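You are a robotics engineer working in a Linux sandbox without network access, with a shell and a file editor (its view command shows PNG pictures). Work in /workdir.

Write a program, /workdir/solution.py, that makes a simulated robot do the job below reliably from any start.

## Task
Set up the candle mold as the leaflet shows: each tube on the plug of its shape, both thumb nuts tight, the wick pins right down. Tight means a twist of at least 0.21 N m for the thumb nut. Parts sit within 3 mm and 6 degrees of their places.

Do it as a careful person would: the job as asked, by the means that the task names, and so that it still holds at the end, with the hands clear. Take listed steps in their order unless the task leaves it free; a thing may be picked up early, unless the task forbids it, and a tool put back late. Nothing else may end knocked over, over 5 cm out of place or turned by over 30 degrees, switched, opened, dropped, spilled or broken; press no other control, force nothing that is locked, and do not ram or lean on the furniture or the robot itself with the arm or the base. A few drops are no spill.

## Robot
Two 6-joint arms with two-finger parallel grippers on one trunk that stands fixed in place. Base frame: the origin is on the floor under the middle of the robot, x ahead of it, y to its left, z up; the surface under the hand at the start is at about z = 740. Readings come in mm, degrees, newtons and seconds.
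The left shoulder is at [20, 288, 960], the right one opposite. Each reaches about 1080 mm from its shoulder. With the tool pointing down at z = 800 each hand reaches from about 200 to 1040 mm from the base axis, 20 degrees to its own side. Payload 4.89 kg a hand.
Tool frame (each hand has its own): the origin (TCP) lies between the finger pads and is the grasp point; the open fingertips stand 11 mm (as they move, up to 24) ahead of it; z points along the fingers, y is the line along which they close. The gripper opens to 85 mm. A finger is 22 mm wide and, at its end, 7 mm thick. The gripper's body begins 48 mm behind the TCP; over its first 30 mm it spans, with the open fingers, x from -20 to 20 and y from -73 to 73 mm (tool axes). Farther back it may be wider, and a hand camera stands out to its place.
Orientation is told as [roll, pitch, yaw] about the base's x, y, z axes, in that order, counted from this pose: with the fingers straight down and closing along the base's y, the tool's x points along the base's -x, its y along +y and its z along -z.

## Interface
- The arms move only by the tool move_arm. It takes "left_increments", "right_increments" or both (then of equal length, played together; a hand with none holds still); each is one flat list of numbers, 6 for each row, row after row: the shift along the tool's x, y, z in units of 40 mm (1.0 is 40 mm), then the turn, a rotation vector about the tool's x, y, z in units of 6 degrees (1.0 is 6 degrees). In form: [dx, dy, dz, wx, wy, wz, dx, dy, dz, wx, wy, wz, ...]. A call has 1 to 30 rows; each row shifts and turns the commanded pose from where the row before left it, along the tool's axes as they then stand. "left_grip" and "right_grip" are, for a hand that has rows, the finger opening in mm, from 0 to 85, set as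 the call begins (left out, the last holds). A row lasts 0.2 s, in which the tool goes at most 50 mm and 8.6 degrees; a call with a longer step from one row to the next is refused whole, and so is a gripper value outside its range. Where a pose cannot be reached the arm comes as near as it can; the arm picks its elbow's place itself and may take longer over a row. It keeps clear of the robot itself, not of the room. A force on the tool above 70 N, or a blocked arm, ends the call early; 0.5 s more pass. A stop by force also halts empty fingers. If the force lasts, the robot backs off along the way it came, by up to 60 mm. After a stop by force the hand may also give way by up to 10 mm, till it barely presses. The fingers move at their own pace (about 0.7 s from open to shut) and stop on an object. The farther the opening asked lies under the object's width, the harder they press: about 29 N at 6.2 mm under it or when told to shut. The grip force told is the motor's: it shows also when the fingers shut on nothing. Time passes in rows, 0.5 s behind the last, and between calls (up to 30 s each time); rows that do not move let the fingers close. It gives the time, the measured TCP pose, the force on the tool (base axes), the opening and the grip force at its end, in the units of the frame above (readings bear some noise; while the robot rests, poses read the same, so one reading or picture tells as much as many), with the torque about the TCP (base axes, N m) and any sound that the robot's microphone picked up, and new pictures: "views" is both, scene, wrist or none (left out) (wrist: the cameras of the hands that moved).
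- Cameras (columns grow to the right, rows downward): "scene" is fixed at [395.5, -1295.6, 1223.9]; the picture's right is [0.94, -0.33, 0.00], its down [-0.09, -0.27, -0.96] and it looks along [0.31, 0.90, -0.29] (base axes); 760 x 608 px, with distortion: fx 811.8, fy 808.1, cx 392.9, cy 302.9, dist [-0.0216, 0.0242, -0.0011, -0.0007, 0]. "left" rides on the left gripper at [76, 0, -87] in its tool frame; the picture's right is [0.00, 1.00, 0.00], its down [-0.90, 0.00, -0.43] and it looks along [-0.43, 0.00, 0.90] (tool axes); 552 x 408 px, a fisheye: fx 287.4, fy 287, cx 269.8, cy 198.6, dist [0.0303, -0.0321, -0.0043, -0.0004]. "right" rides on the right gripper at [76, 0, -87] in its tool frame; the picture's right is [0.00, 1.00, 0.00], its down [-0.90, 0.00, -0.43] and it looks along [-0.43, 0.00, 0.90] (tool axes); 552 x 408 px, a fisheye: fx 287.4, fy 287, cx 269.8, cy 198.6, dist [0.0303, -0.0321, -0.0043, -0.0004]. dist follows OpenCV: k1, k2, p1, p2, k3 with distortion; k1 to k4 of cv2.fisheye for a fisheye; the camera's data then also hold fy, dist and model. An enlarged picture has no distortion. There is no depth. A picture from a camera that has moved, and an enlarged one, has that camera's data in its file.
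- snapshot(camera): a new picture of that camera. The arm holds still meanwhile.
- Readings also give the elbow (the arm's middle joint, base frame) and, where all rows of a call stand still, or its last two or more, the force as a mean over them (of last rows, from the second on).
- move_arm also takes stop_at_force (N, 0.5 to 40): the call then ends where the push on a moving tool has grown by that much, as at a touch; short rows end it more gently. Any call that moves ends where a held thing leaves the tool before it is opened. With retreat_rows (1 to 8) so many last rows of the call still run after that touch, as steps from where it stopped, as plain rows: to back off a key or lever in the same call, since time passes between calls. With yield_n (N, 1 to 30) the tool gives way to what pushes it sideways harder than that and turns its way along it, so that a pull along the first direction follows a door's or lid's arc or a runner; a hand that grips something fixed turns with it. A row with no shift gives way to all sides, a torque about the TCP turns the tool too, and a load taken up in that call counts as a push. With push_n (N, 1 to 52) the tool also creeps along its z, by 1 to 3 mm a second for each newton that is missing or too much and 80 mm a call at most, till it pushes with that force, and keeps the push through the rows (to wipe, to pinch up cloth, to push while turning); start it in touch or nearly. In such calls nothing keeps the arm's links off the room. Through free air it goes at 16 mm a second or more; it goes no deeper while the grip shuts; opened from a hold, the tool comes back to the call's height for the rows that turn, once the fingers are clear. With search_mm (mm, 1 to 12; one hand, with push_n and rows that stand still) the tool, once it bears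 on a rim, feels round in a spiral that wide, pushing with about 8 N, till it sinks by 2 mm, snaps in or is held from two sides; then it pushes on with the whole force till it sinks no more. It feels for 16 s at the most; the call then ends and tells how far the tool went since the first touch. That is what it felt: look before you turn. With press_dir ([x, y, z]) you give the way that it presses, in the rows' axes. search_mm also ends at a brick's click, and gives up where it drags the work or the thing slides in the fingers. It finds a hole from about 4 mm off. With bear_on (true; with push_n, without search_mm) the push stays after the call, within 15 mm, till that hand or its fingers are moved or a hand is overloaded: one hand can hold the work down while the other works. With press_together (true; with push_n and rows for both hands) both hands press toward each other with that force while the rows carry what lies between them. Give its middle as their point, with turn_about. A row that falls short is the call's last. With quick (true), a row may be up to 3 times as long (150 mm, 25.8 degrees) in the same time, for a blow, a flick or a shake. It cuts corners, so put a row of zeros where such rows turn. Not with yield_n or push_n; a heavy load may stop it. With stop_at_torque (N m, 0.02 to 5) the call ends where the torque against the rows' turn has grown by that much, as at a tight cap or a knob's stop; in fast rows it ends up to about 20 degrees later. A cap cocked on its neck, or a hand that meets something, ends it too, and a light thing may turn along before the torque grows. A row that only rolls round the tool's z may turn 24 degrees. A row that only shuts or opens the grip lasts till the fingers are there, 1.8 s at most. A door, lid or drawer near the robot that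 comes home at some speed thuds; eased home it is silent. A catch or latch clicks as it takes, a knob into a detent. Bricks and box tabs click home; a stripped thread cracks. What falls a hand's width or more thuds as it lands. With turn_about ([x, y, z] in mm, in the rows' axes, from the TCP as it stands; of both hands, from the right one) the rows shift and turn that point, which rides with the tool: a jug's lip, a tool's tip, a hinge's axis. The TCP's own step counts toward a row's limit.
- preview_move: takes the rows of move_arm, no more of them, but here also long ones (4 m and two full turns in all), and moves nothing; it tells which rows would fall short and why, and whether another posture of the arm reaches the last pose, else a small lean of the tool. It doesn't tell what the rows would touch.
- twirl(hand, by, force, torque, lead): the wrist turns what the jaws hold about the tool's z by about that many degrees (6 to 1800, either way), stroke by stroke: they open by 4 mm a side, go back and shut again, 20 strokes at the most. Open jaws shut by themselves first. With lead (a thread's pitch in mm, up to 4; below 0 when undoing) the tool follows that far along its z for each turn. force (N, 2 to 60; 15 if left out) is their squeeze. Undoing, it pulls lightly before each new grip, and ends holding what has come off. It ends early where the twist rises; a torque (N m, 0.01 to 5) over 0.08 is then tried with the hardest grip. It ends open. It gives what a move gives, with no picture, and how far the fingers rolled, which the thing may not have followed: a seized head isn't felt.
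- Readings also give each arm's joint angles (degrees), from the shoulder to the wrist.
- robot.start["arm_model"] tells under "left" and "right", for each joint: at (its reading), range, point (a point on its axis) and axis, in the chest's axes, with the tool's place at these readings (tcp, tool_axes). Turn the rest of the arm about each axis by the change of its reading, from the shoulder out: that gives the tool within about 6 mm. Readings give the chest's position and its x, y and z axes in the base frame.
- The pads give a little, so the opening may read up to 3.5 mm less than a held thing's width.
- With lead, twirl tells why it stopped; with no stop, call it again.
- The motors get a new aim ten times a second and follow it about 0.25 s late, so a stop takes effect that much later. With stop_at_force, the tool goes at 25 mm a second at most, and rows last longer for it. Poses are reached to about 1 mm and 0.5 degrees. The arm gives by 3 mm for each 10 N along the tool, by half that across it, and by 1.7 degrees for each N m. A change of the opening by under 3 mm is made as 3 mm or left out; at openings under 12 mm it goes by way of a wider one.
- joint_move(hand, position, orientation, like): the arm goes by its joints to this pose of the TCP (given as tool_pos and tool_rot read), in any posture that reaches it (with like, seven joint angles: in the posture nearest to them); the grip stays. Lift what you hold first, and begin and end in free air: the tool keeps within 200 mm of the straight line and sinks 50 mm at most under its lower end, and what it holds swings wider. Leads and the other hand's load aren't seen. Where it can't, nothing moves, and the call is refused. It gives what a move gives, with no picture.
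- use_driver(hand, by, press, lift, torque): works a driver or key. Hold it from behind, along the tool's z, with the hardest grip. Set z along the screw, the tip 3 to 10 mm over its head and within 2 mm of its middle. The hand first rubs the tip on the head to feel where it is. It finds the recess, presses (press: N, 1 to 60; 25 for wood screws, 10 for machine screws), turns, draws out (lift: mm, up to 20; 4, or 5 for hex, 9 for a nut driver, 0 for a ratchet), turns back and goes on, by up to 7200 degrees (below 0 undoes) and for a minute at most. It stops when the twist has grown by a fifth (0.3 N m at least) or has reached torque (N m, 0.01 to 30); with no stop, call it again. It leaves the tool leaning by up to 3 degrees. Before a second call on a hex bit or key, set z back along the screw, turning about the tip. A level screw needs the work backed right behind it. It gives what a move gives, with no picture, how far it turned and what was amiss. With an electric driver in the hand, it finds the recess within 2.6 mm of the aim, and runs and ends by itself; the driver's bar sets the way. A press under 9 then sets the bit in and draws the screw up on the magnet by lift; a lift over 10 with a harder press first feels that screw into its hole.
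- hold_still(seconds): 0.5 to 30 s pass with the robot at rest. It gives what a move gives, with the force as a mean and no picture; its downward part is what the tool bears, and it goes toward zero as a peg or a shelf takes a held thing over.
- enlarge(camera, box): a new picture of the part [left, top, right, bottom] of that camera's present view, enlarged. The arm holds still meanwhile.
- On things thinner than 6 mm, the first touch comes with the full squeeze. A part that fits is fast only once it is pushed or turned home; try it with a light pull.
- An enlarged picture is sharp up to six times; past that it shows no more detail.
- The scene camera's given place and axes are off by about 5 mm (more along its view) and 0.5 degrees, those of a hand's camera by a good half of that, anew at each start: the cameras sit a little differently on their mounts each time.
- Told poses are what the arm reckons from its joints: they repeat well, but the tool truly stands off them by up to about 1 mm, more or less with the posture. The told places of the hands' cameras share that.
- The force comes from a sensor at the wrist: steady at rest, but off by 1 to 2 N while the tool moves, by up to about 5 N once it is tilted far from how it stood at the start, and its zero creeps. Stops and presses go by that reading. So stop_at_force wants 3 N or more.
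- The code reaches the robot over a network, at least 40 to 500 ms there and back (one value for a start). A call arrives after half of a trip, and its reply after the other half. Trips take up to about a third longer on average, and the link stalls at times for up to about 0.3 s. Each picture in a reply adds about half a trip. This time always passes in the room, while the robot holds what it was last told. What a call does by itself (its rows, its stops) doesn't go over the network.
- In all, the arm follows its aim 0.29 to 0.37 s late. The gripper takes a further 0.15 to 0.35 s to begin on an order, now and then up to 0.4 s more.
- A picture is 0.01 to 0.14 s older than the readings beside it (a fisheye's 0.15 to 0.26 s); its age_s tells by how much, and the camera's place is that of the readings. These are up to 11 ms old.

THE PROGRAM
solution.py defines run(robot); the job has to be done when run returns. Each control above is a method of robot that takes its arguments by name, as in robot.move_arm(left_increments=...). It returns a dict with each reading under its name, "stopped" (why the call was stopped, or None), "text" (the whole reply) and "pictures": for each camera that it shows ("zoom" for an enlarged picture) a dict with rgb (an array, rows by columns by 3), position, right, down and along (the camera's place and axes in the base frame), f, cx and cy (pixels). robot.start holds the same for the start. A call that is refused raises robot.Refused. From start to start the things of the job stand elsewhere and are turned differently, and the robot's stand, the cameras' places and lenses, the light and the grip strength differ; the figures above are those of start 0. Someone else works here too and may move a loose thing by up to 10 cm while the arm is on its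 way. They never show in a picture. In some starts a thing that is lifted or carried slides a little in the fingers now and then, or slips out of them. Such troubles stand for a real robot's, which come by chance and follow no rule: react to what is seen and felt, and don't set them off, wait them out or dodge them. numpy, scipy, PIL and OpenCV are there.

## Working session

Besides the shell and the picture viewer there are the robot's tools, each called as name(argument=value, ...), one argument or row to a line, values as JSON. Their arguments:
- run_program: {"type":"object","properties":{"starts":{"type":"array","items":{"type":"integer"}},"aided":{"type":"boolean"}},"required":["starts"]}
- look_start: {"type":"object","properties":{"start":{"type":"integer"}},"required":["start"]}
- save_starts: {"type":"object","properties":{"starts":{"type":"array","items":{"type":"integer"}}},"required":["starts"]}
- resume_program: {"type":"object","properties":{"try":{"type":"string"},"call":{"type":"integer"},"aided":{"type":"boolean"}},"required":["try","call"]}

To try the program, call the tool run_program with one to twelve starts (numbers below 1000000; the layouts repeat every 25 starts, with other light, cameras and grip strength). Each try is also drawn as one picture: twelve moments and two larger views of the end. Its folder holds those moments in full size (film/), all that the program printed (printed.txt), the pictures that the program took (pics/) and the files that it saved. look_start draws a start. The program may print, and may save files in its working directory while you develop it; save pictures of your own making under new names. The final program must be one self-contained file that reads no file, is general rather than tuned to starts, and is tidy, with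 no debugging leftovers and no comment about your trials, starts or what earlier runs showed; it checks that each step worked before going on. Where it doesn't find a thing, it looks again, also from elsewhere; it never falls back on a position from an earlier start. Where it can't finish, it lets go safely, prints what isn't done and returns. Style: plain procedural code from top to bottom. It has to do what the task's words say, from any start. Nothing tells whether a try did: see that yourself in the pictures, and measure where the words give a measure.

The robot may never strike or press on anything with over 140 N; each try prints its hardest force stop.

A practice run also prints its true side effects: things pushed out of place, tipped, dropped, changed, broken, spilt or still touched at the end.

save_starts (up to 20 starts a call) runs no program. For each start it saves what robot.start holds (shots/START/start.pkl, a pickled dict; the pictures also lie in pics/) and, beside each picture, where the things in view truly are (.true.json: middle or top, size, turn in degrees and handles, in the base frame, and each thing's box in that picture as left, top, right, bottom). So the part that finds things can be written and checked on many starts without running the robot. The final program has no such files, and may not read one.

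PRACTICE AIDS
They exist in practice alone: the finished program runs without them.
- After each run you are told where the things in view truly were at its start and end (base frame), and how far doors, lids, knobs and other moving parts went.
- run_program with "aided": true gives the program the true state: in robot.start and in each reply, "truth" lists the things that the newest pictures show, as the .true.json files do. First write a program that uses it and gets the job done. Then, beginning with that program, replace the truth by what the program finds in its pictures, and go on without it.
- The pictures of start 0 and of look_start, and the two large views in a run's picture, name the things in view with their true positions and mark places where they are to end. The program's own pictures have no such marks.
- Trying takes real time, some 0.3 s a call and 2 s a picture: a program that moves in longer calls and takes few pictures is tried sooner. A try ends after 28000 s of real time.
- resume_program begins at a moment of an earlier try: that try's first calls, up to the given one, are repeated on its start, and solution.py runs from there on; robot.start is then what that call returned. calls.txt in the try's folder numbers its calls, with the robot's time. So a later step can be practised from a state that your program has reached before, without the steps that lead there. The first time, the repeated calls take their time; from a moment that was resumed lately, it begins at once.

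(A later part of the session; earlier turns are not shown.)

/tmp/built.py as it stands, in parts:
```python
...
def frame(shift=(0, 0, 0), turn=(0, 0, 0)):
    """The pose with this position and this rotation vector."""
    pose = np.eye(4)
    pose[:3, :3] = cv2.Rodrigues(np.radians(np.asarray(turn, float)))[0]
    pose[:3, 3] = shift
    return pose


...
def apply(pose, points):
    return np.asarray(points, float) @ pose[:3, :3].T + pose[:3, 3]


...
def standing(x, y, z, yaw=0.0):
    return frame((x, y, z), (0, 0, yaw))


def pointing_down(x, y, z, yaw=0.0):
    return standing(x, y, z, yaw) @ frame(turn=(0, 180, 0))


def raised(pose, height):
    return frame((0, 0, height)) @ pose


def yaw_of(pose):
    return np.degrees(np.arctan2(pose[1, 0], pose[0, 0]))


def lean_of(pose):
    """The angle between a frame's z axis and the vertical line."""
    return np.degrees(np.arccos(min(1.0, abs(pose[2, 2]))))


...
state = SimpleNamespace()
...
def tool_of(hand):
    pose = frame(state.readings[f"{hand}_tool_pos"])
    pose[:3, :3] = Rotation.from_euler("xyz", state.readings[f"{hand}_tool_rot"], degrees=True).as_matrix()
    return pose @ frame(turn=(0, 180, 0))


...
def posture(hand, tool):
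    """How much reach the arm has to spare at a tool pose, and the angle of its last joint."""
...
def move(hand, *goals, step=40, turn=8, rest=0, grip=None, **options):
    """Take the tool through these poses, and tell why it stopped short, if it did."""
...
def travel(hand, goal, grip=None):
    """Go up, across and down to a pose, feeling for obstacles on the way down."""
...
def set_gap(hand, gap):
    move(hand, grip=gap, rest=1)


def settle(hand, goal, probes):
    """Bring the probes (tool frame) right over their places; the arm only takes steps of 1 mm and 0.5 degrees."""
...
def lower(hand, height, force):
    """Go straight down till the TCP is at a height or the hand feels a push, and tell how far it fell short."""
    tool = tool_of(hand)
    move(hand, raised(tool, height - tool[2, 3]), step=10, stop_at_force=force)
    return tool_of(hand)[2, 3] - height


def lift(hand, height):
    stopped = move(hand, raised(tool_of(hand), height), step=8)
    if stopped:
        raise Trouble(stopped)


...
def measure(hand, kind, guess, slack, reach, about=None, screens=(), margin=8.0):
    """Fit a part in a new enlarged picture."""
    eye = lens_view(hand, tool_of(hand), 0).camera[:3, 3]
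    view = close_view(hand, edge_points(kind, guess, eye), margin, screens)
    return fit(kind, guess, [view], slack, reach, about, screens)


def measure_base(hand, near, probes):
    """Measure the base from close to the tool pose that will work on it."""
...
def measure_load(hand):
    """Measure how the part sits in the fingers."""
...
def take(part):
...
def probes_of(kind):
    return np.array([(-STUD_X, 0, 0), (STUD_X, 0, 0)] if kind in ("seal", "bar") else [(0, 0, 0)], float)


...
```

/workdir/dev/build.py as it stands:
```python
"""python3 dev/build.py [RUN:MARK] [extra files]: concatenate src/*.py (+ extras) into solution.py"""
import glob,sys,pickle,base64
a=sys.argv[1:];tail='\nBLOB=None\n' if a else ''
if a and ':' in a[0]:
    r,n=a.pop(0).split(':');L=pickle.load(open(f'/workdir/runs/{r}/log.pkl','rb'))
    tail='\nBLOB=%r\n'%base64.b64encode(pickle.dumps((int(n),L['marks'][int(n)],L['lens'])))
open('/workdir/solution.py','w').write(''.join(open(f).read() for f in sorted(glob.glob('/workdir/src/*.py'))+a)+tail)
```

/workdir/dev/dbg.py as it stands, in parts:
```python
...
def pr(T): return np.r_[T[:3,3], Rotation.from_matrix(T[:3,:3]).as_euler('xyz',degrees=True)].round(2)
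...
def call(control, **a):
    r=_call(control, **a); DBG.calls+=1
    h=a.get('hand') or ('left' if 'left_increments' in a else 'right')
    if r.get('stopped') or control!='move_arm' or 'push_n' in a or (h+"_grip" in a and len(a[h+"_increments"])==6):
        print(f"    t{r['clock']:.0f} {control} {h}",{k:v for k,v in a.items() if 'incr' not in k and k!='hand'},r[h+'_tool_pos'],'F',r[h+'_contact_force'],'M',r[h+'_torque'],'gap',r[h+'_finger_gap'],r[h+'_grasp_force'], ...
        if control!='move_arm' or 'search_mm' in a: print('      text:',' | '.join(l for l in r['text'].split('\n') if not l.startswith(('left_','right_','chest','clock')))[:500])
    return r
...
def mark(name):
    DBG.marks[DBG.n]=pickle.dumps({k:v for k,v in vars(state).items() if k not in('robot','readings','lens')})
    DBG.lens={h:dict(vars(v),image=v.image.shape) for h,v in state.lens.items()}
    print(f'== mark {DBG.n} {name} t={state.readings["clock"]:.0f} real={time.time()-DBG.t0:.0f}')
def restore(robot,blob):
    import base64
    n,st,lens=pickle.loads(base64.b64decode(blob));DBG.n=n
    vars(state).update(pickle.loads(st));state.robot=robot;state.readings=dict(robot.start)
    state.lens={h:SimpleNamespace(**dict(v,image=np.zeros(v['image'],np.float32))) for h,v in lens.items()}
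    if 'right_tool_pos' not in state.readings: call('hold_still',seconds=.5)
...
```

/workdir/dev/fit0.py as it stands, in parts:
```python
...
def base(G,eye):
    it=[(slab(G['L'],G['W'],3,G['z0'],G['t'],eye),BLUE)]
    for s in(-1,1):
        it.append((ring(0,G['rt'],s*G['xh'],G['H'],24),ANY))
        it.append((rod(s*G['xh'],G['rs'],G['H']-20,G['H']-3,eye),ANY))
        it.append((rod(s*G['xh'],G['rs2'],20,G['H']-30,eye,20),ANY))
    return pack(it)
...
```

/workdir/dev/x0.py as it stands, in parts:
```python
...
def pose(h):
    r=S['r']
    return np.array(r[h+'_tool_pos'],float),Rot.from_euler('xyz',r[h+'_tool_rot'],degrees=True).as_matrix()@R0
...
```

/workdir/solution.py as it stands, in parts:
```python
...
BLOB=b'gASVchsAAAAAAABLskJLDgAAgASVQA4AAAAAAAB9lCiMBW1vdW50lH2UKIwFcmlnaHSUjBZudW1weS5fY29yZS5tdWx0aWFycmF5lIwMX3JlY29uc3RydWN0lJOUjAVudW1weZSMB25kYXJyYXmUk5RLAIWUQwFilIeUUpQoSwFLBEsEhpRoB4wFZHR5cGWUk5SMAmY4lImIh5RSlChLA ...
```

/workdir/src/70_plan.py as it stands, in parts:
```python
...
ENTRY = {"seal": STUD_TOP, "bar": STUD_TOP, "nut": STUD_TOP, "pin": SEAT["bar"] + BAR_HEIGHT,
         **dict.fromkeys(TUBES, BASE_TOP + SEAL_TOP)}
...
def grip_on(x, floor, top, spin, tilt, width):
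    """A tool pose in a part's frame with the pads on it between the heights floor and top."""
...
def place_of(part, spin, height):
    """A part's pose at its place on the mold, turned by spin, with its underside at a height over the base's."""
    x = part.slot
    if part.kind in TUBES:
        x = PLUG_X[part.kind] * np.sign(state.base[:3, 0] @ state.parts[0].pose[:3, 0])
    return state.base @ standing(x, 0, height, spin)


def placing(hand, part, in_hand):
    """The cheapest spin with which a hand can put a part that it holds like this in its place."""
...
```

resume_program(
  try="014_start0",
  call=178,
)

```text
start 0: the program ran to its end; ended at 468 s after 4 calls; force stops 0; side effects: none; picture: runs/015_start0/film.png
truly, at the start (base frame, mm): mold base middle [763.0, -26.0, 805.0], turned -79.0 degrees; mold seal middle [802.0, -381.0, 762.0], turned -4.0 degrees; round mold tube middle [939.0, 239.0, 777.0], turned -18.0 degrees; hexagonal mold tube middle [778.0, 198.0, 777.0], turned -79.0 degrees; square mold tube middle [944.0, 67.0, 777.0], turned 3.0 degrees; clamp bar middle [826.0, -479.0, 760.0], turned 174.0 degrees; wick pin middle [903.0, -157.0, 802.0], turned -67.0 degrees; wick pin middle [921.0, -206.0, 802.0], turned -67.0 degrees; wick pin middle [942.0, -250.0, 802.0], turned -67.0 degrees; thumb nut middle [705.0, -246.0, 748.0], turned -55.0 degrees; thumb nut middle [802.0, -221.0, 748.0], turned -92.0 degrees; parts rest middle [800.0, -413.0, 747.0], turned -4.0 degrees
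truly, at the end (base frame, mm): mold base middle [763.0, -26.0, 805.0], turned -79.0 degrees; mold seal middle [763.0, -26.0, 764.0], turned 101.0 degrees; round mold tube middle [776.0, -95.0, 802.0], turned -54.0 degrees; hexagonal mold tube middle [763.0, -26.0, 802.0], turned -139.0 degrees; square mold tube middle [750.0, 42.0, 802.0], turned -79.0 degrees; clamp bar middle [763.0, -26.0, 845.0], turned -79.0 degrees; wick pin middle [903.0, -157.0, 802.0], turned -67.0 degrees; wick pin middle [921.0, -206.0, 802.0], turned -67.0 degrees; wick pin middle [942.0, -250.0, 802.0], turned -67.0 degrees; thumb nut middle [705.0, -246.0, 748.0], turned -55.0 degrees; thumb nut middle [786.0, -149.0, 863.0], turned -79.0 degrees; pin block middle [923.0, -205.0, 758.0], turned -67.0 degrees; parts rest middle [800.0, -414.0, 747.0], turned -4.0 degrees; mold leaflet middle [1104.0, 113.0, 873.0], turned -89.0 degrees; round pillar candle middle [1155.0, -370.0, 775.0], turned -130.0 degrees
    t386 move_arm right {'push_n': 5} [787.1, -148.8, 884.9] F [2.4, -1.5, 4.2] M [0.08, -0.04, 0.0] gap 29.2 29.0 
    t453 twirl right {'by': 1800, 'lead': 1.25, 'torque': 0.3} [787.0, -148.5, 881.3] F [0.1, 0.2, 0.2] M [-0.02, 0.0, 0.0] gap 44.3 0.1 
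      text: fingers rolled: 1050.0 | strokes: 7
   rel [-123.35   -0.19  113.73    0.34    0.79  150.27]
dict_keys(['stopped', 'text', 'clock', 'fingers rolled', 'strokes', 'pictures'])
clock: 453.0
left_tool_pos: [401.8, 481.3, 1080.3]
left_tool_rot: [-0.2, 0.2, -0.3]
left_contact_force: [0.9, 1.1, 0.1]
left_mean force: [0.93, 1.34, 0.06]
left_torque: [-0.16, 0.1, 0.0]
left_finger_gap: 62.4
left_grasp_force: 0.1
left_joint angles: [-32.9, -23.5, 0.0, 117.4, 93.6, 90.0, -33.2]
left_elbow: [-78.1, 321.9, 1349.8]
right_tool_pos: [787.0, -148.5, 881.3]
right_tool_rot: [0.1, 0.8, -139.1]
right_contact_force: [0.1, 0.2, 0.2]
right_mean force: [0.26, 0.1, 0.17]
right_torque: [-0.02, 0.0, 0.0]
right_finger_gap: 44.3
right_grasp_force: 0.1
right_joint angles: [10.4, 44.1, 0.0, 67.3, 112.1, 89.7, 149.5]
right_elbow: [350.1, -359.8, 1264.9]
chest position: [-0.0, -0.1, 960.1]
chest axes: [[1.0, 0.0, 0.0], [0.0, 1.0, 0.0], [0.0, 0.0, 1.0]]
fingers rolled: 1050.0
strokes: 7
== mark 181 tight t=453 real=108
    t468 twirl right {'by': 60, 'lead': 1.25, 'torque': 0.3} [785.6, -148.1, 881.7] F [0.4, 0.4, 0.2] M [-0.06, 0.05, 0.01] gap 44.3 0.0 
      text: fingers rolled: 60.0 | strokes: 1
   rel [-122.76    1.04  114.12    0.56    0.77  151.27]
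dict_keys(['stopped', 'text', 'clock', 'fingers rolled', 'strokes', 'pictures'])
clock: 468.0
left_tool_pos: [401.8, 481.3, 1080.3]
left_tool_rot: [-0.2, 0.2, -0.3]
left_contact_force: [0.9, 1.2, 0.2]
left_mean force: [1.07, 1.19, 0.17]
left_torque: [-0.16, 0.1, 0.0]
left_finger_gap: 62.4
left_grasp_force: 0.1
left_joint angles: [-32.9, -23.5, 0.0, 117.4, 93.6, 90.0, -33.2]
left_elbow: [-78.1, 321.9, 1349.8]
right_tool_pos: [785.6, -148.1, 881.7]
right_tool_rot: [0.3, 0.9, -138.1]
right_contact_force: [0.4, 0.4, 0.2]
right_mean force: [1.15, 0.01, 0.25]
right_torque: [-0.06, 0.05, 0.01]
right_finger_gap: 44.3
right_grasp_force: 0.0
right_joint angles: [10.5, 43.9, 0.0, 67.7, 112.5, 89.8, 148.6]
right_elbow: [347.9, -359.0, 1266.0]
chest position: [-0.0, -0.1, 960.1]
chest axes: [[1.0, 0.0, 0.0], [0.0, 1.0, 0.0], [0.0, 0.0, 1.0]]
fingers rolled: 60.0
strokes: 1
```

```bash
cd /workdir; cat > dev/e2.py <<'E'
def tw(hand,**k):
    r=call('twirl',hand=hand,**k); print('   rel',pr(inv(state.base)@tool_of(hand)@state.ih))
    return r
def seenut(hand,z):
    m=measure(hand,'nut',state.base@standing(-125,0,z),(1,1,4,.5,.5,.01),4,margin=10)
    print('   nut',pr(inv(state.base)@m.pose)); return m
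@guarded
def run(robot):
    restore(robot,BLOB)
    part=state.held['right'];hand='right'
    z=115
    for i in range(4):
        m=seenut(hand,z);z=(inv(state.base)@m.pose)[2,3]
        g=pointing_down(*m.pose[:2,3],m.pose[2,3]+27,yaw_of(tool_of(hand))+180)
        settle(hand,g,np.array([[0,0,20.]]))
        r=tw(hand,by=900,lead=1.0,torque=0.3)
        if r['fingers rolled']<880: break
    seenut(hand,z-2)
    mark('tight')
    r=tw(hand,by=60,lead=1.0,torque=0.3)
E
python3 dev/build.py 015_start0:181 dev/dbg.py dev/e2.py
```

```text
(no output)
```

resume_program(
  try="015_start0",
  call=181,
)

```text
start 0: the program ran to its end; ended at 623 s after 13 calls; force stops 0; side effects: none; picture: runs/016_start0/film.png
truly, at the start (base frame, mm): mold base middle [763.0, -26.0, 805.0], turned -79.0 degrees; mold seal middle [802.0, -381.0, 762.0], turned -4.0 degrees; round mold tube middle [939.0, 239.0, 777.0], turned -18.0 degrees; hexagonal mold tube middle [778.0, 198.0, 777.0], turned -79.0 degrees; square mold tube middle [944.0, 67.0, 777.0], turned 3.0 degrees; clamp bar middle [826.0, -479.0, 760.0], turned 174.0 degrees; wick pin middle [903.0, -157.0, 802.0], turned -67.0 degrees; wick pin middle [921.0, -206.0, 802.0], turned -67.0 degrees; wick pin middle [942.0, -250.0, 802.0], turned -67.0 degrees; thumb nut middle [705.0, -246.0, 748.0], turned -55.0 degrees; thumb nut middle [802.0, -221.0, 748.0], turned -92.0 degrees; parts rest middle [800.0, -413.0, 747.0], turned -4.0 degrees
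truly, at the end (base frame, mm): mold base middle [763.0, -27.0, 805.0], turned -79.0 degrees; mold seal middle [763.0, -26.0, 764.0], turned 101.0 degrees; round mold tube middle [775.0, -95.0, 801.0], turned -54.0 degrees; hexagonal mold tube middle [762.0, -26.0, 802.0], turned -139.0 degrees; square mold tube middle [750.0, 42.0, 802.0], turned -79.0 degrees; clamp bar middle [763.0, -27.0, 854.0], turned -79.0 degrees; wick pin middle [903.0, -157.0, 802.0], turned -67.0 degrees; wick pin middle [921.0, -206.0, 802.0], turned -67.0 degrees; wick pin middle [942.0, -250.0, 802.0], turned -67.0 degrees; thumb nut middle [705.0, -246.0, 748.0], turned -55.0 degrees; thumb nut middle [786.0, -149.0, 857.0], turned 73.0 degrees; pin block middle [923.0, -205.0, 758.0], turned -67.0 degrees; parts rest middle [800.0, -414.0, 747.0], turned -4.0 degrees; mold leaflet middle [1104.0, 113.0, 873.0], turned -89.0 degrees; round pillar candle middle [1155.0, -370.0, 775.0], turned -130.0 degrees
    fit#0 nut pics[0] share 0.73 n 64 [ 786.45 -149.51  853.87   -0.02    0.08  100.63] d [-0.05  0.53 -1.42 -0.1  -0.06  0.  ]
   nut [-125.05    0.53  113.58   -0.1    -0.06    0.  ]
    t521 twirl right {'by': 900, 'lead': 1.0, 'torque': 0.3} [786.3, -149.0, 878.3] F [0.5, -0.2, 0.1] M [0.02, 0.05, 0.0] gap 44.3 0.0 
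      text: fingers rolled: 900.0 | strokes: 6
   rel [-123.88    1.27  110.73   -0.71   -0.23  150.57]
    fit#1 nut pics[1] share 0.62 n 54 [ 786.51 -149.59  850.91   -0.05    0.07  100.63] d [-0.13  0.49 -2.96 -0.14 -0.07  0.  ]
   nut [-125.13    0.49  110.61   -0.14   -0.07    0.  ]
    t600 twirl right {'by': 900, 'lead': 1.0, 'torque': 0.3} [785.8, -149.2, 876.8] F [0.5, -0.1, -0.1] M [0.02, 0.07, -0.01] gap 44.3 0.0 
      text: fingers rolled: 719.0 | strokes: 7
   rel [-124.4     1.47  109.21    0.48   -0.31  175.97]
    fit#2 nut pics[2] share 0.62 n 54 [ 786.46 -149.74  848.58   -0.      0.02  100.63] d [-0.26  0.56 -0.34 -0.09 -0.12  0.  ]
   nut [-125.26    0.56  108.28   -0.09   -0.12    0.  ]
== mark 193 tight t=600 real=219
    t623 twirl right {'by': 60, 'lead': 1.0, 'torque': 0.3} [785.6, -149.2, 876.8] F [1.0, 0.5, 0.1] M [-0.07, 0.12, -0.02] gap 44.3 0.1 the twist at the wrist rose to the torque asked for
      text: fingers rolled: 31.0 | strokes: 3 | stopped: the twist at the wrist rose to the torque asked for
   rel [-124.26    1.82  109.22    0.19   -0.03 -179.83]
```

```bash
cd /workdir; for d in runs/011_start*; do stat -c '%y %n' $d/printed.txt; done | sort | cut -c12-19,36-; cat > dev/e2.py <<'E'
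def tw(hand,**k):
    r=call('twirl',hand=hand,**k); print('   rel',pr(inv(state.base)@tool_of(hand)))
    return r
def seenut(hand,part):
    m=measure(hand,'nut',part.pose,(1,1,4,.5,.5,.01),4,margin=10)
    part.pose=m.pose
    print('   nut',pr(inv(state.base)@m.pose)); return m
def over(hand,part):
    g=pointing_down(*part.pose[:2,3],part.pose[2,3]+27,yaw_of(tool_of(hand))+180)
    settle(hand,g,np.array([[0,0,20.]]))
def goto(hand,part):
    lift(hand,40)
    g=pointing_down(*part.pose[:2,3],part.pose[2,3]+27)
    g=g@frame(turn=(0,0,-posture(hand,g)[1]))
    travel(hand,raised(g,30));seenut(hand,part);lower(hand,g[2,3],5);over(hand,part)
def run_down(hand,part,total,torque):
    while total>20:
        r=tw(hand,by=min(total,900),lead=1.25,torque=torque)
        total-=r['fingers rolled'];part.pose=raised(part.pose,-r['fingers rolled']/360*1.25)
        seenut(hand,part)
        if r['stopped']: break
        over(hand,part)
@guarded
def run(robot):
    restore(robot,BLOB)
    part=state.held['right'];hand='right'
    part.pose,part.where,state.held[hand]=tool_of(hand)@part.in_hand,'mold',None
    run_down(hand,part,1800,0.08)
    first=part
    lift(hand,40)
    mark('nut1')
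    part=[p for p in state.parts if p.kind=='nut'][1]
    hand=take(part);kind='nut'
    cost, spin = placing(hand, part, part.in_hand)
    hover = place_of(part, spin, ENTRY[kind] + 8)
    measure_base(hand, hover @ inv(part.in_hand), apply(inv(state.base) @ hover, probes_of(kind)))
    travel(hand, place_of(part, spin, ENTRY[kind] + 8) @ inv(part.in_hand))
    measure_load(hand)
    settle(hand, place_of(part, spin, ENTRY[kind] + 8) @ inv(part.in_hand), apply(part.in_hand, probes_of(kind)))
    print('  hover', pr(inv(state.base) @ tool_of(hand) @ part.in_hand))
    seated = place_of(part, spin, 111) @ inv(part.in_hand)
    lower(hand, seated[2, 3], 4)
    print('  touch', pr(inv(state.base) @ tool_of(hand) @ part.in_hand))
    mark('nut2 touch')
    part.pose,part.where,state.held[hand]=tool_of(hand)@part.in_hand,'mold',None
    run_down(hand,part,3000,0.08)
    mark('nut2 snug')
    goto(hand,first)
    run_down(hand,first,1000,0.08)
    mark('nut1 snug')
    run_down(hand,first,1000,0.3)
    goto(hand,part)
    run_down(hand,part,1000,0.3)
    goto(hand,first)
    run_down(hand,first,1000,0.3)
    mark('tight')
E
python3 dev/build.py 014_start0:178 dev/dbg.py dev/e2.py
```

```text
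04:43:01 runs/011_start13/printed.txt
04:43:02 runs/011_start4/printed.txt
04:43:02 runs/011_start22/printed.txt
04:43:05 runs/011_start0/printed.txt
04:43:39 runs/011_start5/printed.txt
04:43:40 runs/011_start21/printed.txt
04:43:41 runs/011_start7/printed.txt
04:43:42 runs/011_start1/printed.txt
04:44:10 runs/011_start17/printed.txt
04:44:15 runs/011_start2/printed.txt
04:44:20 runs/011_start9/printed.txt
04:44:20 runs/011_start8/printed.txt
```

resume_program(
  try="014_start0",
  call=178,
)

```text
start 0: the program ran to its end; ended at 891 s after 63 calls; force stops 0; side effects: none; picture: runs/017_start0/film.png
truly, at the start (base frame, mm): mold base middle [763.0, -26.0, 805.0], turned -79.0 degrees; mold seal middle [802.0, -381.0, 762.0], turned -4.0 degrees; round mold tube middle [939.0, 239.0, 777.0], turned -18.0 degrees; hexagonal mold tube middle [778.0, 198.0, 777.0], turned -79.0 degrees; square mold tube middle [944.0, 67.0, 777.0], turned 3.0 degrees; clamp bar middle [826.0, -479.0, 760.0], turned 174.0 degrees; wick pin middle [903.0, -157.0, 802.0], turned -67.0 degrees; wick pin middle [921.0, -206.0, 802.0], turned -67.0 degrees; wick pin middle [942.0, -250.0, 802.0], turned -67.0 degrees; thumb nut middle [705.0, -246.0, 748.0], turned -55.0 degrees; thumb nut middle [802.0, -221.0, 748.0], turned -92.0 degrees; parts rest middle [800.0, -413.0, 747.0], turned -4.0 degrees
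truly, at the end (base frame, mm): mold base middle [763.0, -27.0, 805.0], turned -79.0 degrees; mold seal middle [763.0, -26.0, 764.0], turned 101.0 degrees; round mold tube middle [776.0, -95.0, 801.0], turned -54.0 degrees; hexagonal mold tube middle [762.0, -26.0, 801.0], turned -139.0 degrees; square mold tube middle [750.0, 42.0, 801.0], turned -79.0 degrees; clamp bar middle [762.0, -26.0, 845.0], turned -80.0 degrees; wick pin middle [903.0, -157.0, 802.0], turned -67.0 degrees; wick pin middle [921.0, -206.0, 802.0], turned -67.0 degrees; wick pin middle [942.0, -250.0, 802.0], turned -67.0 degrees; thumb nut middle [739.0, 96.0, 859.0], turned -87.0 degrees; thumb nut middle [786.0, -149.0, 859.0], turned -80.0 degrees; pin block middle [923.0, -205.0, 758.0], turned -67.0 degrees; parts rest middle [800.0, -414.0, 747.0], turned -4.0 degrees; mold leaflet middle [1104.0, 113.0, 873.0], turned -89.0 degrees; round pillar candle middle [1155.0, -370.0, 775.0], turned -130.0 degrees
.5, 0.2] M [0.07, 0.08, -0.01] gap 44.3 0.1 the twist at the wrist rose to the torque asked for
      text: fingers rolled: 294.0 | strokes: 4 | stopped: the twist at the wrist rose to the torque asked for
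   rel [-124.98    0.12  138.98  179.46   -0.01   35.32]
    fit#10 nut pics[10] share 0.66 n 55 [ 786.61 -149.86  850.64   -0.02    0.12   40.45] d [-0.31  0.11 -0.15 -0.03 -0.07  0.  ]
   nut [-125.28   -0.39  110.91   -0.     -0.02  -60.13]
== mark 223 nut1 snug t=769 real=780
    t798 twirl right {'by': 900, 'lead': 1.25, 'torque': 0.3} [786.0, -149.3, 878.7] F [0.7, -0.8, 0.5] M [0.12, 0.1, -0.01] gap 43.7 0.1 the twist at the wrist rose to the torque asked for
      text: fingers rolled: 134.0 | strokes: 4 | stopped: the twist at the wrist rose to the torque asked for
   rel [-124.66    0.17  138.98  179.56    0.14   56.12]
    fit#11 nut pics[11] share 0.62 n 52 [ 786.59 -149.62  850.33   -0.04    0.1    40.45] d [ 0.14  0.2   0.16 -0.02 -0.02  0.  ]
   nut [-125.04   -0.41  110.61   -0.02   -0.04  -60.13]
    fit#12 nut pics[12] share 0.65 n 61 [740.37  95.87 850.06   0.03   0.02  25.88] d [ 0.14 -0.4  -0.06  0.01 -0.01 -0.  ]
   nut [124.76  -0.06 110.72   0.09  -0.11 -74.7 ]
    t866 twirl right {'by': 900, 'lead': 1.25, 'torque': 0.3} [739.4, 96.3, 875.0] F [0.8, 0.5, 0.4] M [-0.08, 0.11, -0.01] gap 44.3 0.1 the twist at the wrist rose to the torque asked for
      text: fingers rolled: 249.0 | strokes: 7 | stopped: the twist at the wrist rose to the torque asked for
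   rel [ 125.32    0.87  135.66 -179.96    0.14 -159.48]
    fit#13 nut pics[13] share 0.65 n 52 [739.77  96.27 850.09  -0.12  -0.04  25.88] d [-0.37  0.62  0.9  -0.16 -0.06  0.  ]
   nut [125.27   0.46 110.76  -0.07  -0.17 -74.7 ]
    fit#14 nut pics[14] share 0.62 n 58 [ 786.98 -149.57  850.07   -0.03    0.11   40.45] d [ 0.33 -0.22 -0.26  0.01  0.01  0.  ]
   nut [-125.07   -0.81  110.35   -0.01   -0.03  -60.13]
    t891 twirl right {'by': 900, 'lead': 1.25, 'torque': 0.3} [787.2, -149.2, 876.1] F [0.3, -0.3, 0.2] M [0.04, 0.05, 0.01] gap 44.3 0.1 the twist at the wrist rose to the torque asked for
      text: fingers rolled: 0.0 | strokes: 2 | stopped: the twist at the wrist rose to the torque asked for
   rel [-124.78   -1.04  136.38  179.91   -0.09   88.82]
    fit#15 nut pics[15] share 0.63 n 53 [ 786.91 -149.83  850.09   -0.04    0.07   40.45] d [-0.22 -0.15  0.01 -0.01 -0.04  0.  ]
   nut [-125.31   -0.69  110.37   -0.02   -0.07  -60.13]
== mark 241 tight t=891 real=1014
```

```bash
cd /workdir; cat runs/017_start0/printed.txt | cut -c1-230 | head -60
```

```text
    t450 twirl right {'by': 900, 'lead': 1.25, 'torque': 0.08} [786.1, -149.3, 881.4] F [0.3, 0.4, 0.2] M [-0.06, 0.03, 0.0] gap 44.3 0.1 
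      text: fingers rolled: 900.0 | strokes: 7
   rel [-124.84    0.88  141.1   179.56   -0.71   89.97]
    fit#0 nut pics[0] share 0.73 n 61 [ 787.   -149.49  854.89   -0.02    0.21   40.5 ] d [-0.01  0.11  0.39 -0.01 -0.02  0.  ]
   nut [-125.13   -0.01  114.59    0.06    0.07  -60.13]
    t516 twirl right {'by': 900.0, 'lead': 1.25, 'torque': 0.08} [786.3, -149.1, 881.5] F [0.4, 0.0, 0.5] M [-0.02, 0.05, 0.0] gap 44.3 0.0 
      text: fingers rolled: 900.0 | strokes: 7
   rel [-124.69    0.65  141.2   179.26    0.59   90.67]
    fit#1 nut pics[1] share 0.68 n 60 [ 786.99 -149.88  851.62   -0.06    0.14   40.5 ] d [-0.27 -0.28 -0.14 -0.04 -0.07  0.  ]
   nut [-125.5     0.07  111.32    0.02   -0.01  -60.13]
== mark 187 nut1 t=522 real=233
nut grip right 0.0 [ 706.57 -246.69  766.32 -179.98   -0.01  180.  ]
    fit#2 nut pics[2] share 0.67 n 63 [ 706.26 -246.06  739.26   -0.03    0.01   -0.  ] d [-0.3   0.64 -0.36 -0.01  0.   -0.  ]
    t536 move_arm right {'right_grip': 0.0} [705.1, -246.4, 766.4] F [0.6, 0.0, 1.1] M [-0.02, 0.1, 0.0] gap 29.6 28.9 
  short 0.5431535653401625 gap 29.6
  lifted 29.6 [0.3, 0.1, -1.0] 28.4
    fit#3 nut pics[3] share 0.54 n 30 [ 706.03 -246.77  889.07   -0.12    0.4    -0.01] d [ 0.72 -0.62 -0.03 -0.02  0.2  -0.01]
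  in hand [  -0.72   -0.62   26.73  179.98   -0.2  -179.99] [  0.    0.   26.7 180.    0.  180. ]
    fit#4 base pics[4] share 0.93 n 114 [763.04 -26.99 739.53   0.11   0.09 100.58] d [-0.03  0.77 -0.46  0.02 -0.05 -0.05]
    fit#5 nut pics[5] share 0.61 n 34 [740.52  96.36 878.51  -0.11  -0.66  25.38] d [-0.17 -0.25  0.04  0.11 -0.35 -0.  ]
  hover [125.24   0.4  139.26   0.25   0.11 -74.7 ]
    t555 move_arm right {'stop_at_force': 4} [739.8, 96.6, 884.3] F [0.4, -0.1, -0.7] M [0.07, -0.06, 0.02] gap 29.2 29.0 stopped in row 3 (right hand): the force on the tool changed by as much as was asked; the commanded pose now
  touch [124.88  -0.23 118.26   0.25   0.01 -74.7 ]
== mark 207 nut2 touch t=555 real=287
    t621 twirl right {'by': 900, 'lead': 1.25, 'torque': 0.08} [739.7, 96.9, 880.9] F [0.8, 0.2, 0.3] M [-0.03, 0.09, -0.01] gap 44.3 0.1 
      text: fingers rolled: 900.0 | strokes: 7
   rel [ 125.85    0.48  141.56 -179.86   -0.37  105.72]
    fit#6 nut pics[6] share 0.76 n 65 [740.07  96.12 854.72   0.12   0.06  25.88] d [-0.38  0.27  0.25 -0.07 -0.08  0.  ]
   nut [125.05   0.21 115.39   0.18  -0.07 -74.7 ]
    t688 twirl right {'by': 900, 'lead': 1.25, 'torque': 0.08} [739.2, 96.3, 880.2] F [1.1, 0.3, 0.8] M [-0.04, 0.15, 0.01] gap 44.3 0.1 
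      text: fingers rolled: 900.0 | strokes: 7
   rel [125.35   1.08 140.86 179.55   0.73 105.92]
    fit#7 nut pics[7] share 0.66 n 58 [740.21  96.04 851.71   0.08   0.05  25.88] d [ 0.09 -0.13  0.12 -0.04 -0.01  0.  ]
   nut [124.95   0.08 112.38   0.13  -0.08 -74.7 ]
    t729 twirl right {'by': 900, 'lead': 1.25, 'torque': 0.08} [739.3, 96.5, 876.4] F [0.6, -0.6, 0.6] M [0.09, 0.07, -0.01] gap 44.3 0.0 the twist at the wrist rose to the torque asked for
      text: fingers rolled: 376.0 | strokes: 5 | stopped: the twist at the wrist rose to the torque asked for
   rel [ 125.53    0.93  137.06 -179.74   -0.26  112.22]
    fit#8 nut pics[8] share 0.64 n 54 [740.07  96.17 850.12   0.02   0.03  25.88] d [-0.07  0.17 -0.29 -0.06 -0.02  0.  ]
   nut [125.11   0.19 110.78   0.08  -0.1  -74.7 ]
== mark 215 nut2 snug t=729 real=703
    fit#9 nut pics[9] share 0.67 n 62 [ 786.92 -149.74  851.81    0.01    0.19   40.45] d [ 0.81 -0.15  0.76  0.01  0.05  0.  ]
   nut [-125.23   -0.71  112.08    0.03    0.05  -60.13]
    t769 twirl right {'by': 900, 'lead': 1.25, 'torque': 0.08} [786.1, -149.6, 878.7] F [0.6, -0.5, 0.2] M [0.07, 0.08, -0.01] gap 44.3 0.1 the twist at the wrist rose to the torque asked for
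      text: fingers rolled: 294.0 | strokes: 4 | stopped: the twist at the wrist rose to the torque asked for
   rel [-124.98    0.12  138.98  179.46   -0.01   35.32]
    fit#10 nut pics[10] share 0.66 n 55 [ 786.61 -149.86  850.64   -0.02    0.12   40.45] d [-0.31  0.11 -0.15 -0.03 -0.07  0.  ]
   nut [-125.28   -0.39  110.91   -0.     -0.02  -60.13]
== mark 223 nut1 snug t=769 real=780
    t798 twirl right {'by': 900, 'lead': 1.25, 'torque': 0.3} [786.0, -149.3, 878.7] F [0.7, -0.8, 0.5] M [0.12, 0.1, -0.01] gap 43.7 0.1 the twist at the wrist rose to the torque asked for
      text: fingers rolled: 134.0 | strokes: 4 | stopped: the twist at the wrist rose to the torque asked for
   rel [-124.66    0.17  138.98  179.56    0.14   56.12]
    fit#11 nut pics[11] share 0.62 n 52 [ 786.59 -149.62  850.33   -0.04    0.1    40.45] d [ 0.14  0.2   0.16 -0.02 -0.02  0.  ]
   nut [-125.04   -0.41  110.61   -0.02   -0.04  -60.13]
    fit#12 nut pics[12] share 0.65 n 61 [740.37  95.87 850.06   0.03   0.02  25.88] d [ 0.14 -0.4  -0.06  0.01 -0.01 -0.  ]
   nut [124.76  -0.06 110.72   0.09  -0.11 -74.7 ]
    t866 twirl right {'by': 900, 'lead': 1.25, 'torque': 0.3} [739.4, 96.3, 875.0] F [0.8, 0.5, 0.4] M [-0.08, 0.11, -0.01] gap 44.3 0.1 the twist at the wrist rose to the torque asked for
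      text: fingers rolled: 249.0 | strokes: 7 | stopped: the twist at the wrist rose to the torque asked for
   rel [ 125.32    0.87  135.66 -179.96    0.14 -159.48]
    fit#13 nut pics[13] share 0.65 n 52 [739.77  96.27 850.09  -0.12  -0.04  25.88] d [-0.37  0.62  0.9  -0.16 -0.06  0.  ]
   nut [125.27   0.46 110.76  -0.07  -0.17 -74.7 ]
```

```bash
cd /workdir; cat > dev/e2.py <<'E'
def seenut(hand,part):
    m=measure(hand,'nut',part.pose,(1,1,4,.5,.5,.01),4,margin=10)
    part.pose=m.pose
    print('   nut',pr(inv(state.base)@m.pose)); return m
def rows(hand,grip,angle,step,**k):
    n=int(np.ceil(abs(angle)/step));local=inv(grip)
    row=[0,0,0,*(-local[:3,2]*angle/n/6).round(5)]
    t=time.time();c=state.readings['clock']
    if lean_of(grip)>1: k['turn_about']=[float(v) for v in local[:3,3]]
    r=call('move_arm',**{hand+'_increments':[float(v) for v in row]*n},**k)
    print(f'   turn {angle} {k} sim {r["clock"]-c:.1f} real {time.time()-t:.1f} F',r[hand+'_contact_force'],'M',r[hand+'_torque'],'axis',pr(inv(state.base)@tool_of(hand)@local))
@guarded
def run(robot):
    restore(robot,BLOB)
    part=state.held['right'];hand='right'
    part.pose,part.where,state.held[hand]=tool_of(hand)@part.in_hand,'mold',None
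    grip=grip_on(0,3,16,0,0,29)
    j=posture(hand,tool_of(hand))[1];print(j)
    rows(hand,grip,150-j,24,yield_n=3)
    for k in ({},{'yield_n':3},{'yield_n':3,'stop_at_torque':.1}):
        set_gap(hand,38);rows(hand,grip,-300,24)
        part.pose=raised(part.pose,-1);seenut(hand,part)
        set_gap(hand,0);rows(hand,grip,300,24,**k)
    set_gap(hand,38);rows(hand,grip,-150,24);seenut(hand,part)
    lift(hand,30)
    sp=yaw_of(inv(part.pose)@tool_of(hand))+180
    for tilt in (20,):
        grip=grip_on(0,3,16,sp-50,tilt,29)
        g=part.pose@grip
        print(posture(hand,g))
        move(hand,raised(g,30));lower(hand,g[2,3],5);settle(hand,g,inv(grip)[None,:3,3])
        for k in ({},{'yield_n':3},{'yield_n':3,'stop_at_torque':.1}):
            set_gap(hand,0);rows(hand,grip,100,8,**k)
            set_gap(hand,38);rows(hand,grip,-100,8)
        seenut(hand,part)
E
python3 dev/build.py 014_start0:178 dev/dbg.py dev/e2.py
```

```text
(no output)
```

resume_program(
  try="014_start0",
  call=178,
)

```text
start 0: the program ran to its end; ended at 462 s after 36 calls; force stops 0; side effects: none; picture: runs/018_start0/film.png
truly, at the start (base frame, mm): mold base middle [763.0, -26.0, 805.0], turned -79.0 degrees; mold seal middle [802.0, -381.0, 762.0], turned -4.0 degrees; round mold tube middle [939.0, 239.0, 777.0], turned -18.0 degrees; hexagonal mold tube middle [778.0, 198.0, 777.0], turned -79.0 degrees; square mold tube middle [944.0, 67.0, 777.0], turned 3.0 degrees; clamp bar middle [826.0, -479.0, 760.0], turned 174.0 degrees; wick pin middle [903.0, -157.0, 802.0], turned -67.0 degrees; wick pin middle [921.0, -206.0, 802.0], turned -67.0 degrees; wick pin middle [942.0, -250.0, 802.0], turned -67.0 degrees; thumb nut middle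 [705.0, -246.0, 748.0], turned -55.0 degrees; thumb nut middle [802.0, -221.0, 748.0], turned -92.0 degrees; parts rest middle [800.0, -413.0, 747.0], turned -4.0 degrees
truly, at the end (base frame, mm): mold base middle [763.0, -27.0, 805.0], turned -79.0 degrees; mold seal middle [763.0, -26.0, 764.0], turned 101.0 degrees; round mold tube middle [776.0, -95.0, 802.0], turned -54.0 degrees; hexagonal mold tube middle [763.0, -26.0, 802.0], turned -139.0 degrees; square mold tube middle [750.0, 42.0, 802.0], turned -79.0 degrees; clamp bar middle [763.0, -26.0, 845.0], turned -79.0 degrees; wick pin middle [903.0, -157.0, 802.0], turned -67.0 degrees; wick pin middle [921.0, -206.0, 802.0], turned -67.0 degrees; wick pin middle [942.0, -250.0, 802.0], turned -67.0 degrees; thumb nut middle [705.0, -246.0, 748.0], turned -55.0 degrees; thumb nut middle [786.0, -149.0, 862.0], turned 41.0 degrees; pin block middle [923.0, -205.0, 758.0], turned -67.0 degrees; parts rest middle [800.0, -414.0, 747.0], turned -4.0 degrees; mold leaflet middle [1104.0, 113.0, 873.0], turned -89.0 degrees; round pillar candle middle [1155.0, -370.0, 775.0], turned -130.0 degrees
[-124.61    0.71  118.2     0.14   -0.09  -89.93]
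    fit#3 nut pics[3] share 0.72 n 57 [ 787.01 -149.69  854.09   -0.08    0.08   40.5 ] d [-0.17 -0.54 -1.12  0.06  0.07  0.  ]
   nut [-125.33    0.01  113.79   -0.     -0.06  -60.13]
(np.float64(79.23457062038858), np.float64(43.3335283436285))
    t431 move_arm right {'right_grip': 0.0} [792.6, -154.3, 882.8] F [1.0, 0.0, 0.5] M [0.0, 0.1, 0.04] gap 30.0 29.0 
   turn 100 {'turn_about': [-3.2491913615938515, 2.1860147791288472e-16, 28.98565648476852]} sim 3.4 real 12.6 F [-5.0, -1.1, 1.5] M [0.0, 0.3, 0.11] axis [-125.19    1.47  113.63   -0.07    0.07 -160.43]
    t437 move_arm right {'right_grip': 38.0} [780.3, -154.2, 882.3] F [0.9, 0.3, 0.9] M [-0.04, 0.13, 0.05] gap 38.0 0.0 
   turn -100 {'turn_about': [-3.2491913615938515, 2.1860147791288472e-16, 28.98565648476852]} sim 3.4 real 3.5 F [1.1, 0.1, 0.2] M [-0.01, 0.13, 0.04] axis [-125.11    0.04  113.91   -0.33   -0.12  -60.5 ]
    t442 move_arm right {'right_grip': 0.0} [792.7, -154.2, 882.7] F [1.0, -1.5, -0.3] M [-0.03, 0.18, 0.05] gap 30.0 28.8 
   turn 100 {'yield_n': 3, 'turn_about': [-3.2491913615938515, 2.1860147791288472e-16, 28.98565648476852]} sim 3.4 real 12.4 F [-2.8, 1.1, 0.7] M [-0.14, 0.15, 0.13] axis [-125.38    1.9   113.51   -0.2     0.23 -159.26]
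    t447 move_arm right {'right_grip': 38.0} [780.2, -154.6, 882.3] F [1.1, 0.4, 0.9] M [-0.06, 0.15, 0.06] gap 38.0 0.1 
   turn -100 {'turn_about': [-3.2491913615938515, 2.1860147791288472e-16, 28.98565648476852]} sim 3.6 real 3.8 F [1.4, 0.3, 0.2] M [-0.03, 0.18, 0.07] axis [-125.84    0.56  114.09    0.36   -0.    -59.  ]
    t452 move_arm right {'right_grip': 0.0} [792.8, -154.1, 882.8] F [3.4, 1.8, 0.5] M [0.07, 0.12, 0.02] gap 28.8 28.6 
   turn 100 {'yield_n': 3, 'stop_at_torque': 0.1, 'turn_about': [-3.2491913615938515, 2.1860147791288472e-16, 28.98565648476852]} sim 5.1 real 17.0 F [-2.1, 2.2, 1.0] M [-0.06, 0.19, 0.13] axis [-125.19    1.42  113.95    0.12    0.19 -159.2 ]
    t458 move_arm right {'right_grip': 38.0} [781.4, -154.9, 883.7] F [0.4, 0.3, 1.0] M [-0.08, 0.06, 0.03] gap 38.4 0.0 
   turn -100 {'turn_about': [-3.2491913615938515, 2.1860147791288472e-16, 28.98565648476852]} sim 3.4 real 3.6 F [0.6, 0.0, 0.5] M [-0.01, 0.04, 0.03] axis [-125.89    0.85  114.46    0.18   -0.13  -59.23]
    fit#4 nut pics[4] share 0.77 n 59 [ 787.19 -149.63  853.36   -0.06    0.09   40.5 ] d [ 0.17 -0.07 -0.73  0.03  0.    0.  ]
   nut [-125.3    -0.17  113.06    0.02   -0.06  -60.13]
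```

```bash
cd /workdir; cat runs/018_start0/printed.txt | cut -c1-230 | head -40
```

```text
0.011620252818718787
   turn 149.98837974718128 {'yield_n': 3} sim 2.3 real 8.2 F [-3.8, -2.2, -0.9] M [0.02, -0.02, 0.03] axis [-125.19    1.46  117.5    -0.38   -0.25  119.87]
    t388 move_arm right {'right_grip': 38.0} [785.8, -149.8, 884.5] F [0.1, -0.5, -0.1] M [0.08, 0.0, -0.01] gap 38.4 0.0 
   turn -300 {} sim 3.5 real 4.6 F [0.5, -0.2, -0.1] M [0.02, 0.06, 0.0] axis [-124.96    0.36  118.     -0.07   -0.4    59.87]
    fit#0 nut pics[0] share 0.69 n 51 [ 786.89 -149.07  857.34   -0.1     0.15   40.5 ] d [ 0.18  0.5   0.73 -0.09 -0.08  0.  ]
   nut [-124.7     0.02  117.05   -0.02    0.01  -60.13]
    t394 move_arm right {'right_grip': 0.0} [786.8, -149.2, 885.0] F [0.8, 0.2, 0.0] M [0.02, 0.09, -0.01] gap 29.2 28.8 
   turn 300 {} sim 3.4 real 12.2 F [0.7, 0.0, 0.1] M [-0.05, 0.05, 0.05] axis [-124.37    0.49  117.1    -0.38    0.05  120.07]
    t399 move_arm right {'right_grip': 38.0} [786.6, -149.0, 884.9] F [0.2, -0.2, -0.3] M [0.02, 0.01, -0.01] gap 38.4 0.0 
   turn -300 {} sim 3.4 real 3.5 F [0.6, 0.1, 0.1] M [-0.02, 0.08, 0.0] axis [-124.5     0.52  117.8    -0.17   -0.3    59.97]
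    fit#1 nut pics[1] share 0.71 n 54 [ 786.85 -149.28  856.05   -0.13    0.06   40.5 ] d [-0.17 -0.14 -0.29 -0.03 -0.1   0.  ]
   nut [-124.9     0.1   115.75   -0.05   -0.09  -60.13]
    t404 move_arm right {'right_grip': 0.0} [786.5, -149.2, 884.8] F [0.4, -0.1, 0.0] M [0.01, 0.03, 0.01] gap 29.2 29.2 
   turn 300 {'yield_n': 3} sim 3.8 real 14.5 F [-0.1, 0.0, 0.6] M [-0.02, 0.0, 0.02] axis [-124.46    0.57  117.     -0.18    0.25  119.97]
    t409 move_arm right {'right_grip': 38.0} [786.4, -149.0, 885.1] F [0.2, 0.1, 0.2] M [-0.01, 0.01, -0.01] gap 38.4 0.0 
   turn -300 {} sim 3.6 real 3.6 F [0.2, -0.1, 0.0] M [0.01, 0.0, 0.01] axis [-124.52    0.8   118.      0.03   -0.4    59.97]
    fit#2 nut pics[2] share 0.74 n 57 [ 786.79 -149.16  855.2    -0.14    0.01   40.5 ] d [ 0.03  0.13  0.15 -0.01 -0.05  0.  ]
   nut [-124.77    0.14  114.91   -0.06   -0.13  -60.13]
    t414 move_arm right {'right_grip': 0.0} [786.3, -149.1, 885.3] F [0.4, -0.5, 0.0] M [0.02, 0.03, 0.01] gap 28.8 28.8 
   turn 300 {'yield_n': 3, 'stop_at_torque': 0.1} sim 3.8 real 14.3 F [-0.1, 0.4, 0.1] M [-0.07, 0.04, 0.01] axis [-124.68    0.51  117.3    -0.18    0.25  120.07]
    t420 move_arm right {'right_grip': 38.0} [786.2, -149.2, 885.2] F [0.0, 0.7, 0.3] M [-0.1, -0.02, 0.0] gap 38.4 0.0 
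   turn -150 {} sim 2.4 real 2.8 F [0.4, 0.3, 0.0] M [-0.05, 0.04, 0.01] axis [-124.61    0.71  118.2     0.14   -0.09  -89.93]
    fit#3 nut pics[3] share 0.72 n 57 [ 787.01 -149.69  854.09   -0.08    0.08   40.5 ] d [-0.17 -0.54 -1.12  0.06  0.07  0.  ]
   nut [-125.33    0.01  113.79   -0.     -0.06  -60.13]
(np.float64(79.23457062038858), np.float64(43.3335283436285))
    t431 move_arm right {'right_grip': 0.0} [792.6, -154.3, 882.8] F [1.0, 0.0, 0.5] M [0.0, 0.1, 0.04] gap 30.0 29.0 
   turn 100 {'turn_about': [-3.2491913615938515, 2.1860147791288472e-16, 28.98565648476852]} sim 3.4 real 12.6 F [-5.0, -1.1, 1.5] M [0.0, 0.3, 0.11] axis [-125.19    1.47  113.63   -0.07    0.07 -160.43]
    t437 move_arm right {'right_grip': 38.0} [780.3, -154.2, 882.3] F [0.9, 0.3, 0.9] M [-0.04, 0.13, 0.05] gap 38.0 0.0 
   turn -100 {'turn_about': [-3.2491913615938515, 2.1860147791288472e-16, 28.98565648476852]} sim 3.4 real 3.5 F [1.1, 0.1, 0.2] M [-0.01, 0.13, 0.04] axis [-125.11    0.04  113.91   -0.33   -0.12  -60.5 ]
    t442 move_arm right {'right_grip': 0.0} [792.7, -154.2, 882.7] F [1.0, -1.5, -0.3] M [-0.03, 0.18, 0.05] gap 30.0 28.8 
   turn 100 {'yield_n': 3, 'turn_about': [-3.2491913615938515, 2.1860147791288472e-16, 28.98565648476852]} sim 3.4 real 12.4 F [-2.8, 1.1, 0.7] M [-0.14, 0.15, 0.13] axis [-125.38    1.9   113.51   -0.2     0.23 -159.26]
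    t447 move_arm right {'right_grip': 38.0} [780.2, -154.6, 882.3] F [1.1, 0.4, 0.9] M [-0.06, 0.15, 0.06] gap 38.0 0.1 
   turn -100 {'turn_about': [-3.2491913615938515, 2.1860147791288472e-16, 28.98565648476852]} sim 3.6 real 3.8 F [1.4, 0.3, 0.2] M [-0.03, 0.18, 0.07] axis [-125.84    0.56  114.09    0.36   -0.    -59.  ]
    t452 move_arm right {'right_grip': 0.0} [792.8, -154.1, 882.8] F [3.4, 1.8, 0.5] M [0.07, 0.12, 0.02] gap 28.8 28.6 
   turn 100 {'yield_n': 3, 'stop_at_torque': 0.1, 'turn_about': [-3.2491913615938515, 2.1860147791288472e-16, 28.98565648476852]} sim 5.1 real 17.0 F [-2.1, 2.2, 1.0] M [-0.06, 0.19, 0.13] axis [-125.19    1.42  113.95    0.12    
    t458 move_arm right {'right_grip': 38.0} [781.4, -154.9, 883.7] F [0.4, 0.3, 1.0] M [-0.08, 0.06, 0.03] gap 38.4 0.0 
   turn -100 {'turn_about': [-3.2491913615938515, 2.1860147791288472e-16, 28.98565648476852]} sim 3.4 real 3.6 F [0.6, 0.0, 0.5] M [-0.01, 0.04, 0.03] axis [-125.89    0.85  114.46    0.18   -0.13  -59.23]
    fit#4 nut pics[4] share 0.77 n 59 [ 787.19 -149.63  853.36   -0.06    0.09   40.5 ] d [ 0.17 -0.07 -0.73  0.03  0.    0.  ]
   nut [-125.3    -0.17  113.06    0.02   -0.06  -60.13]
```

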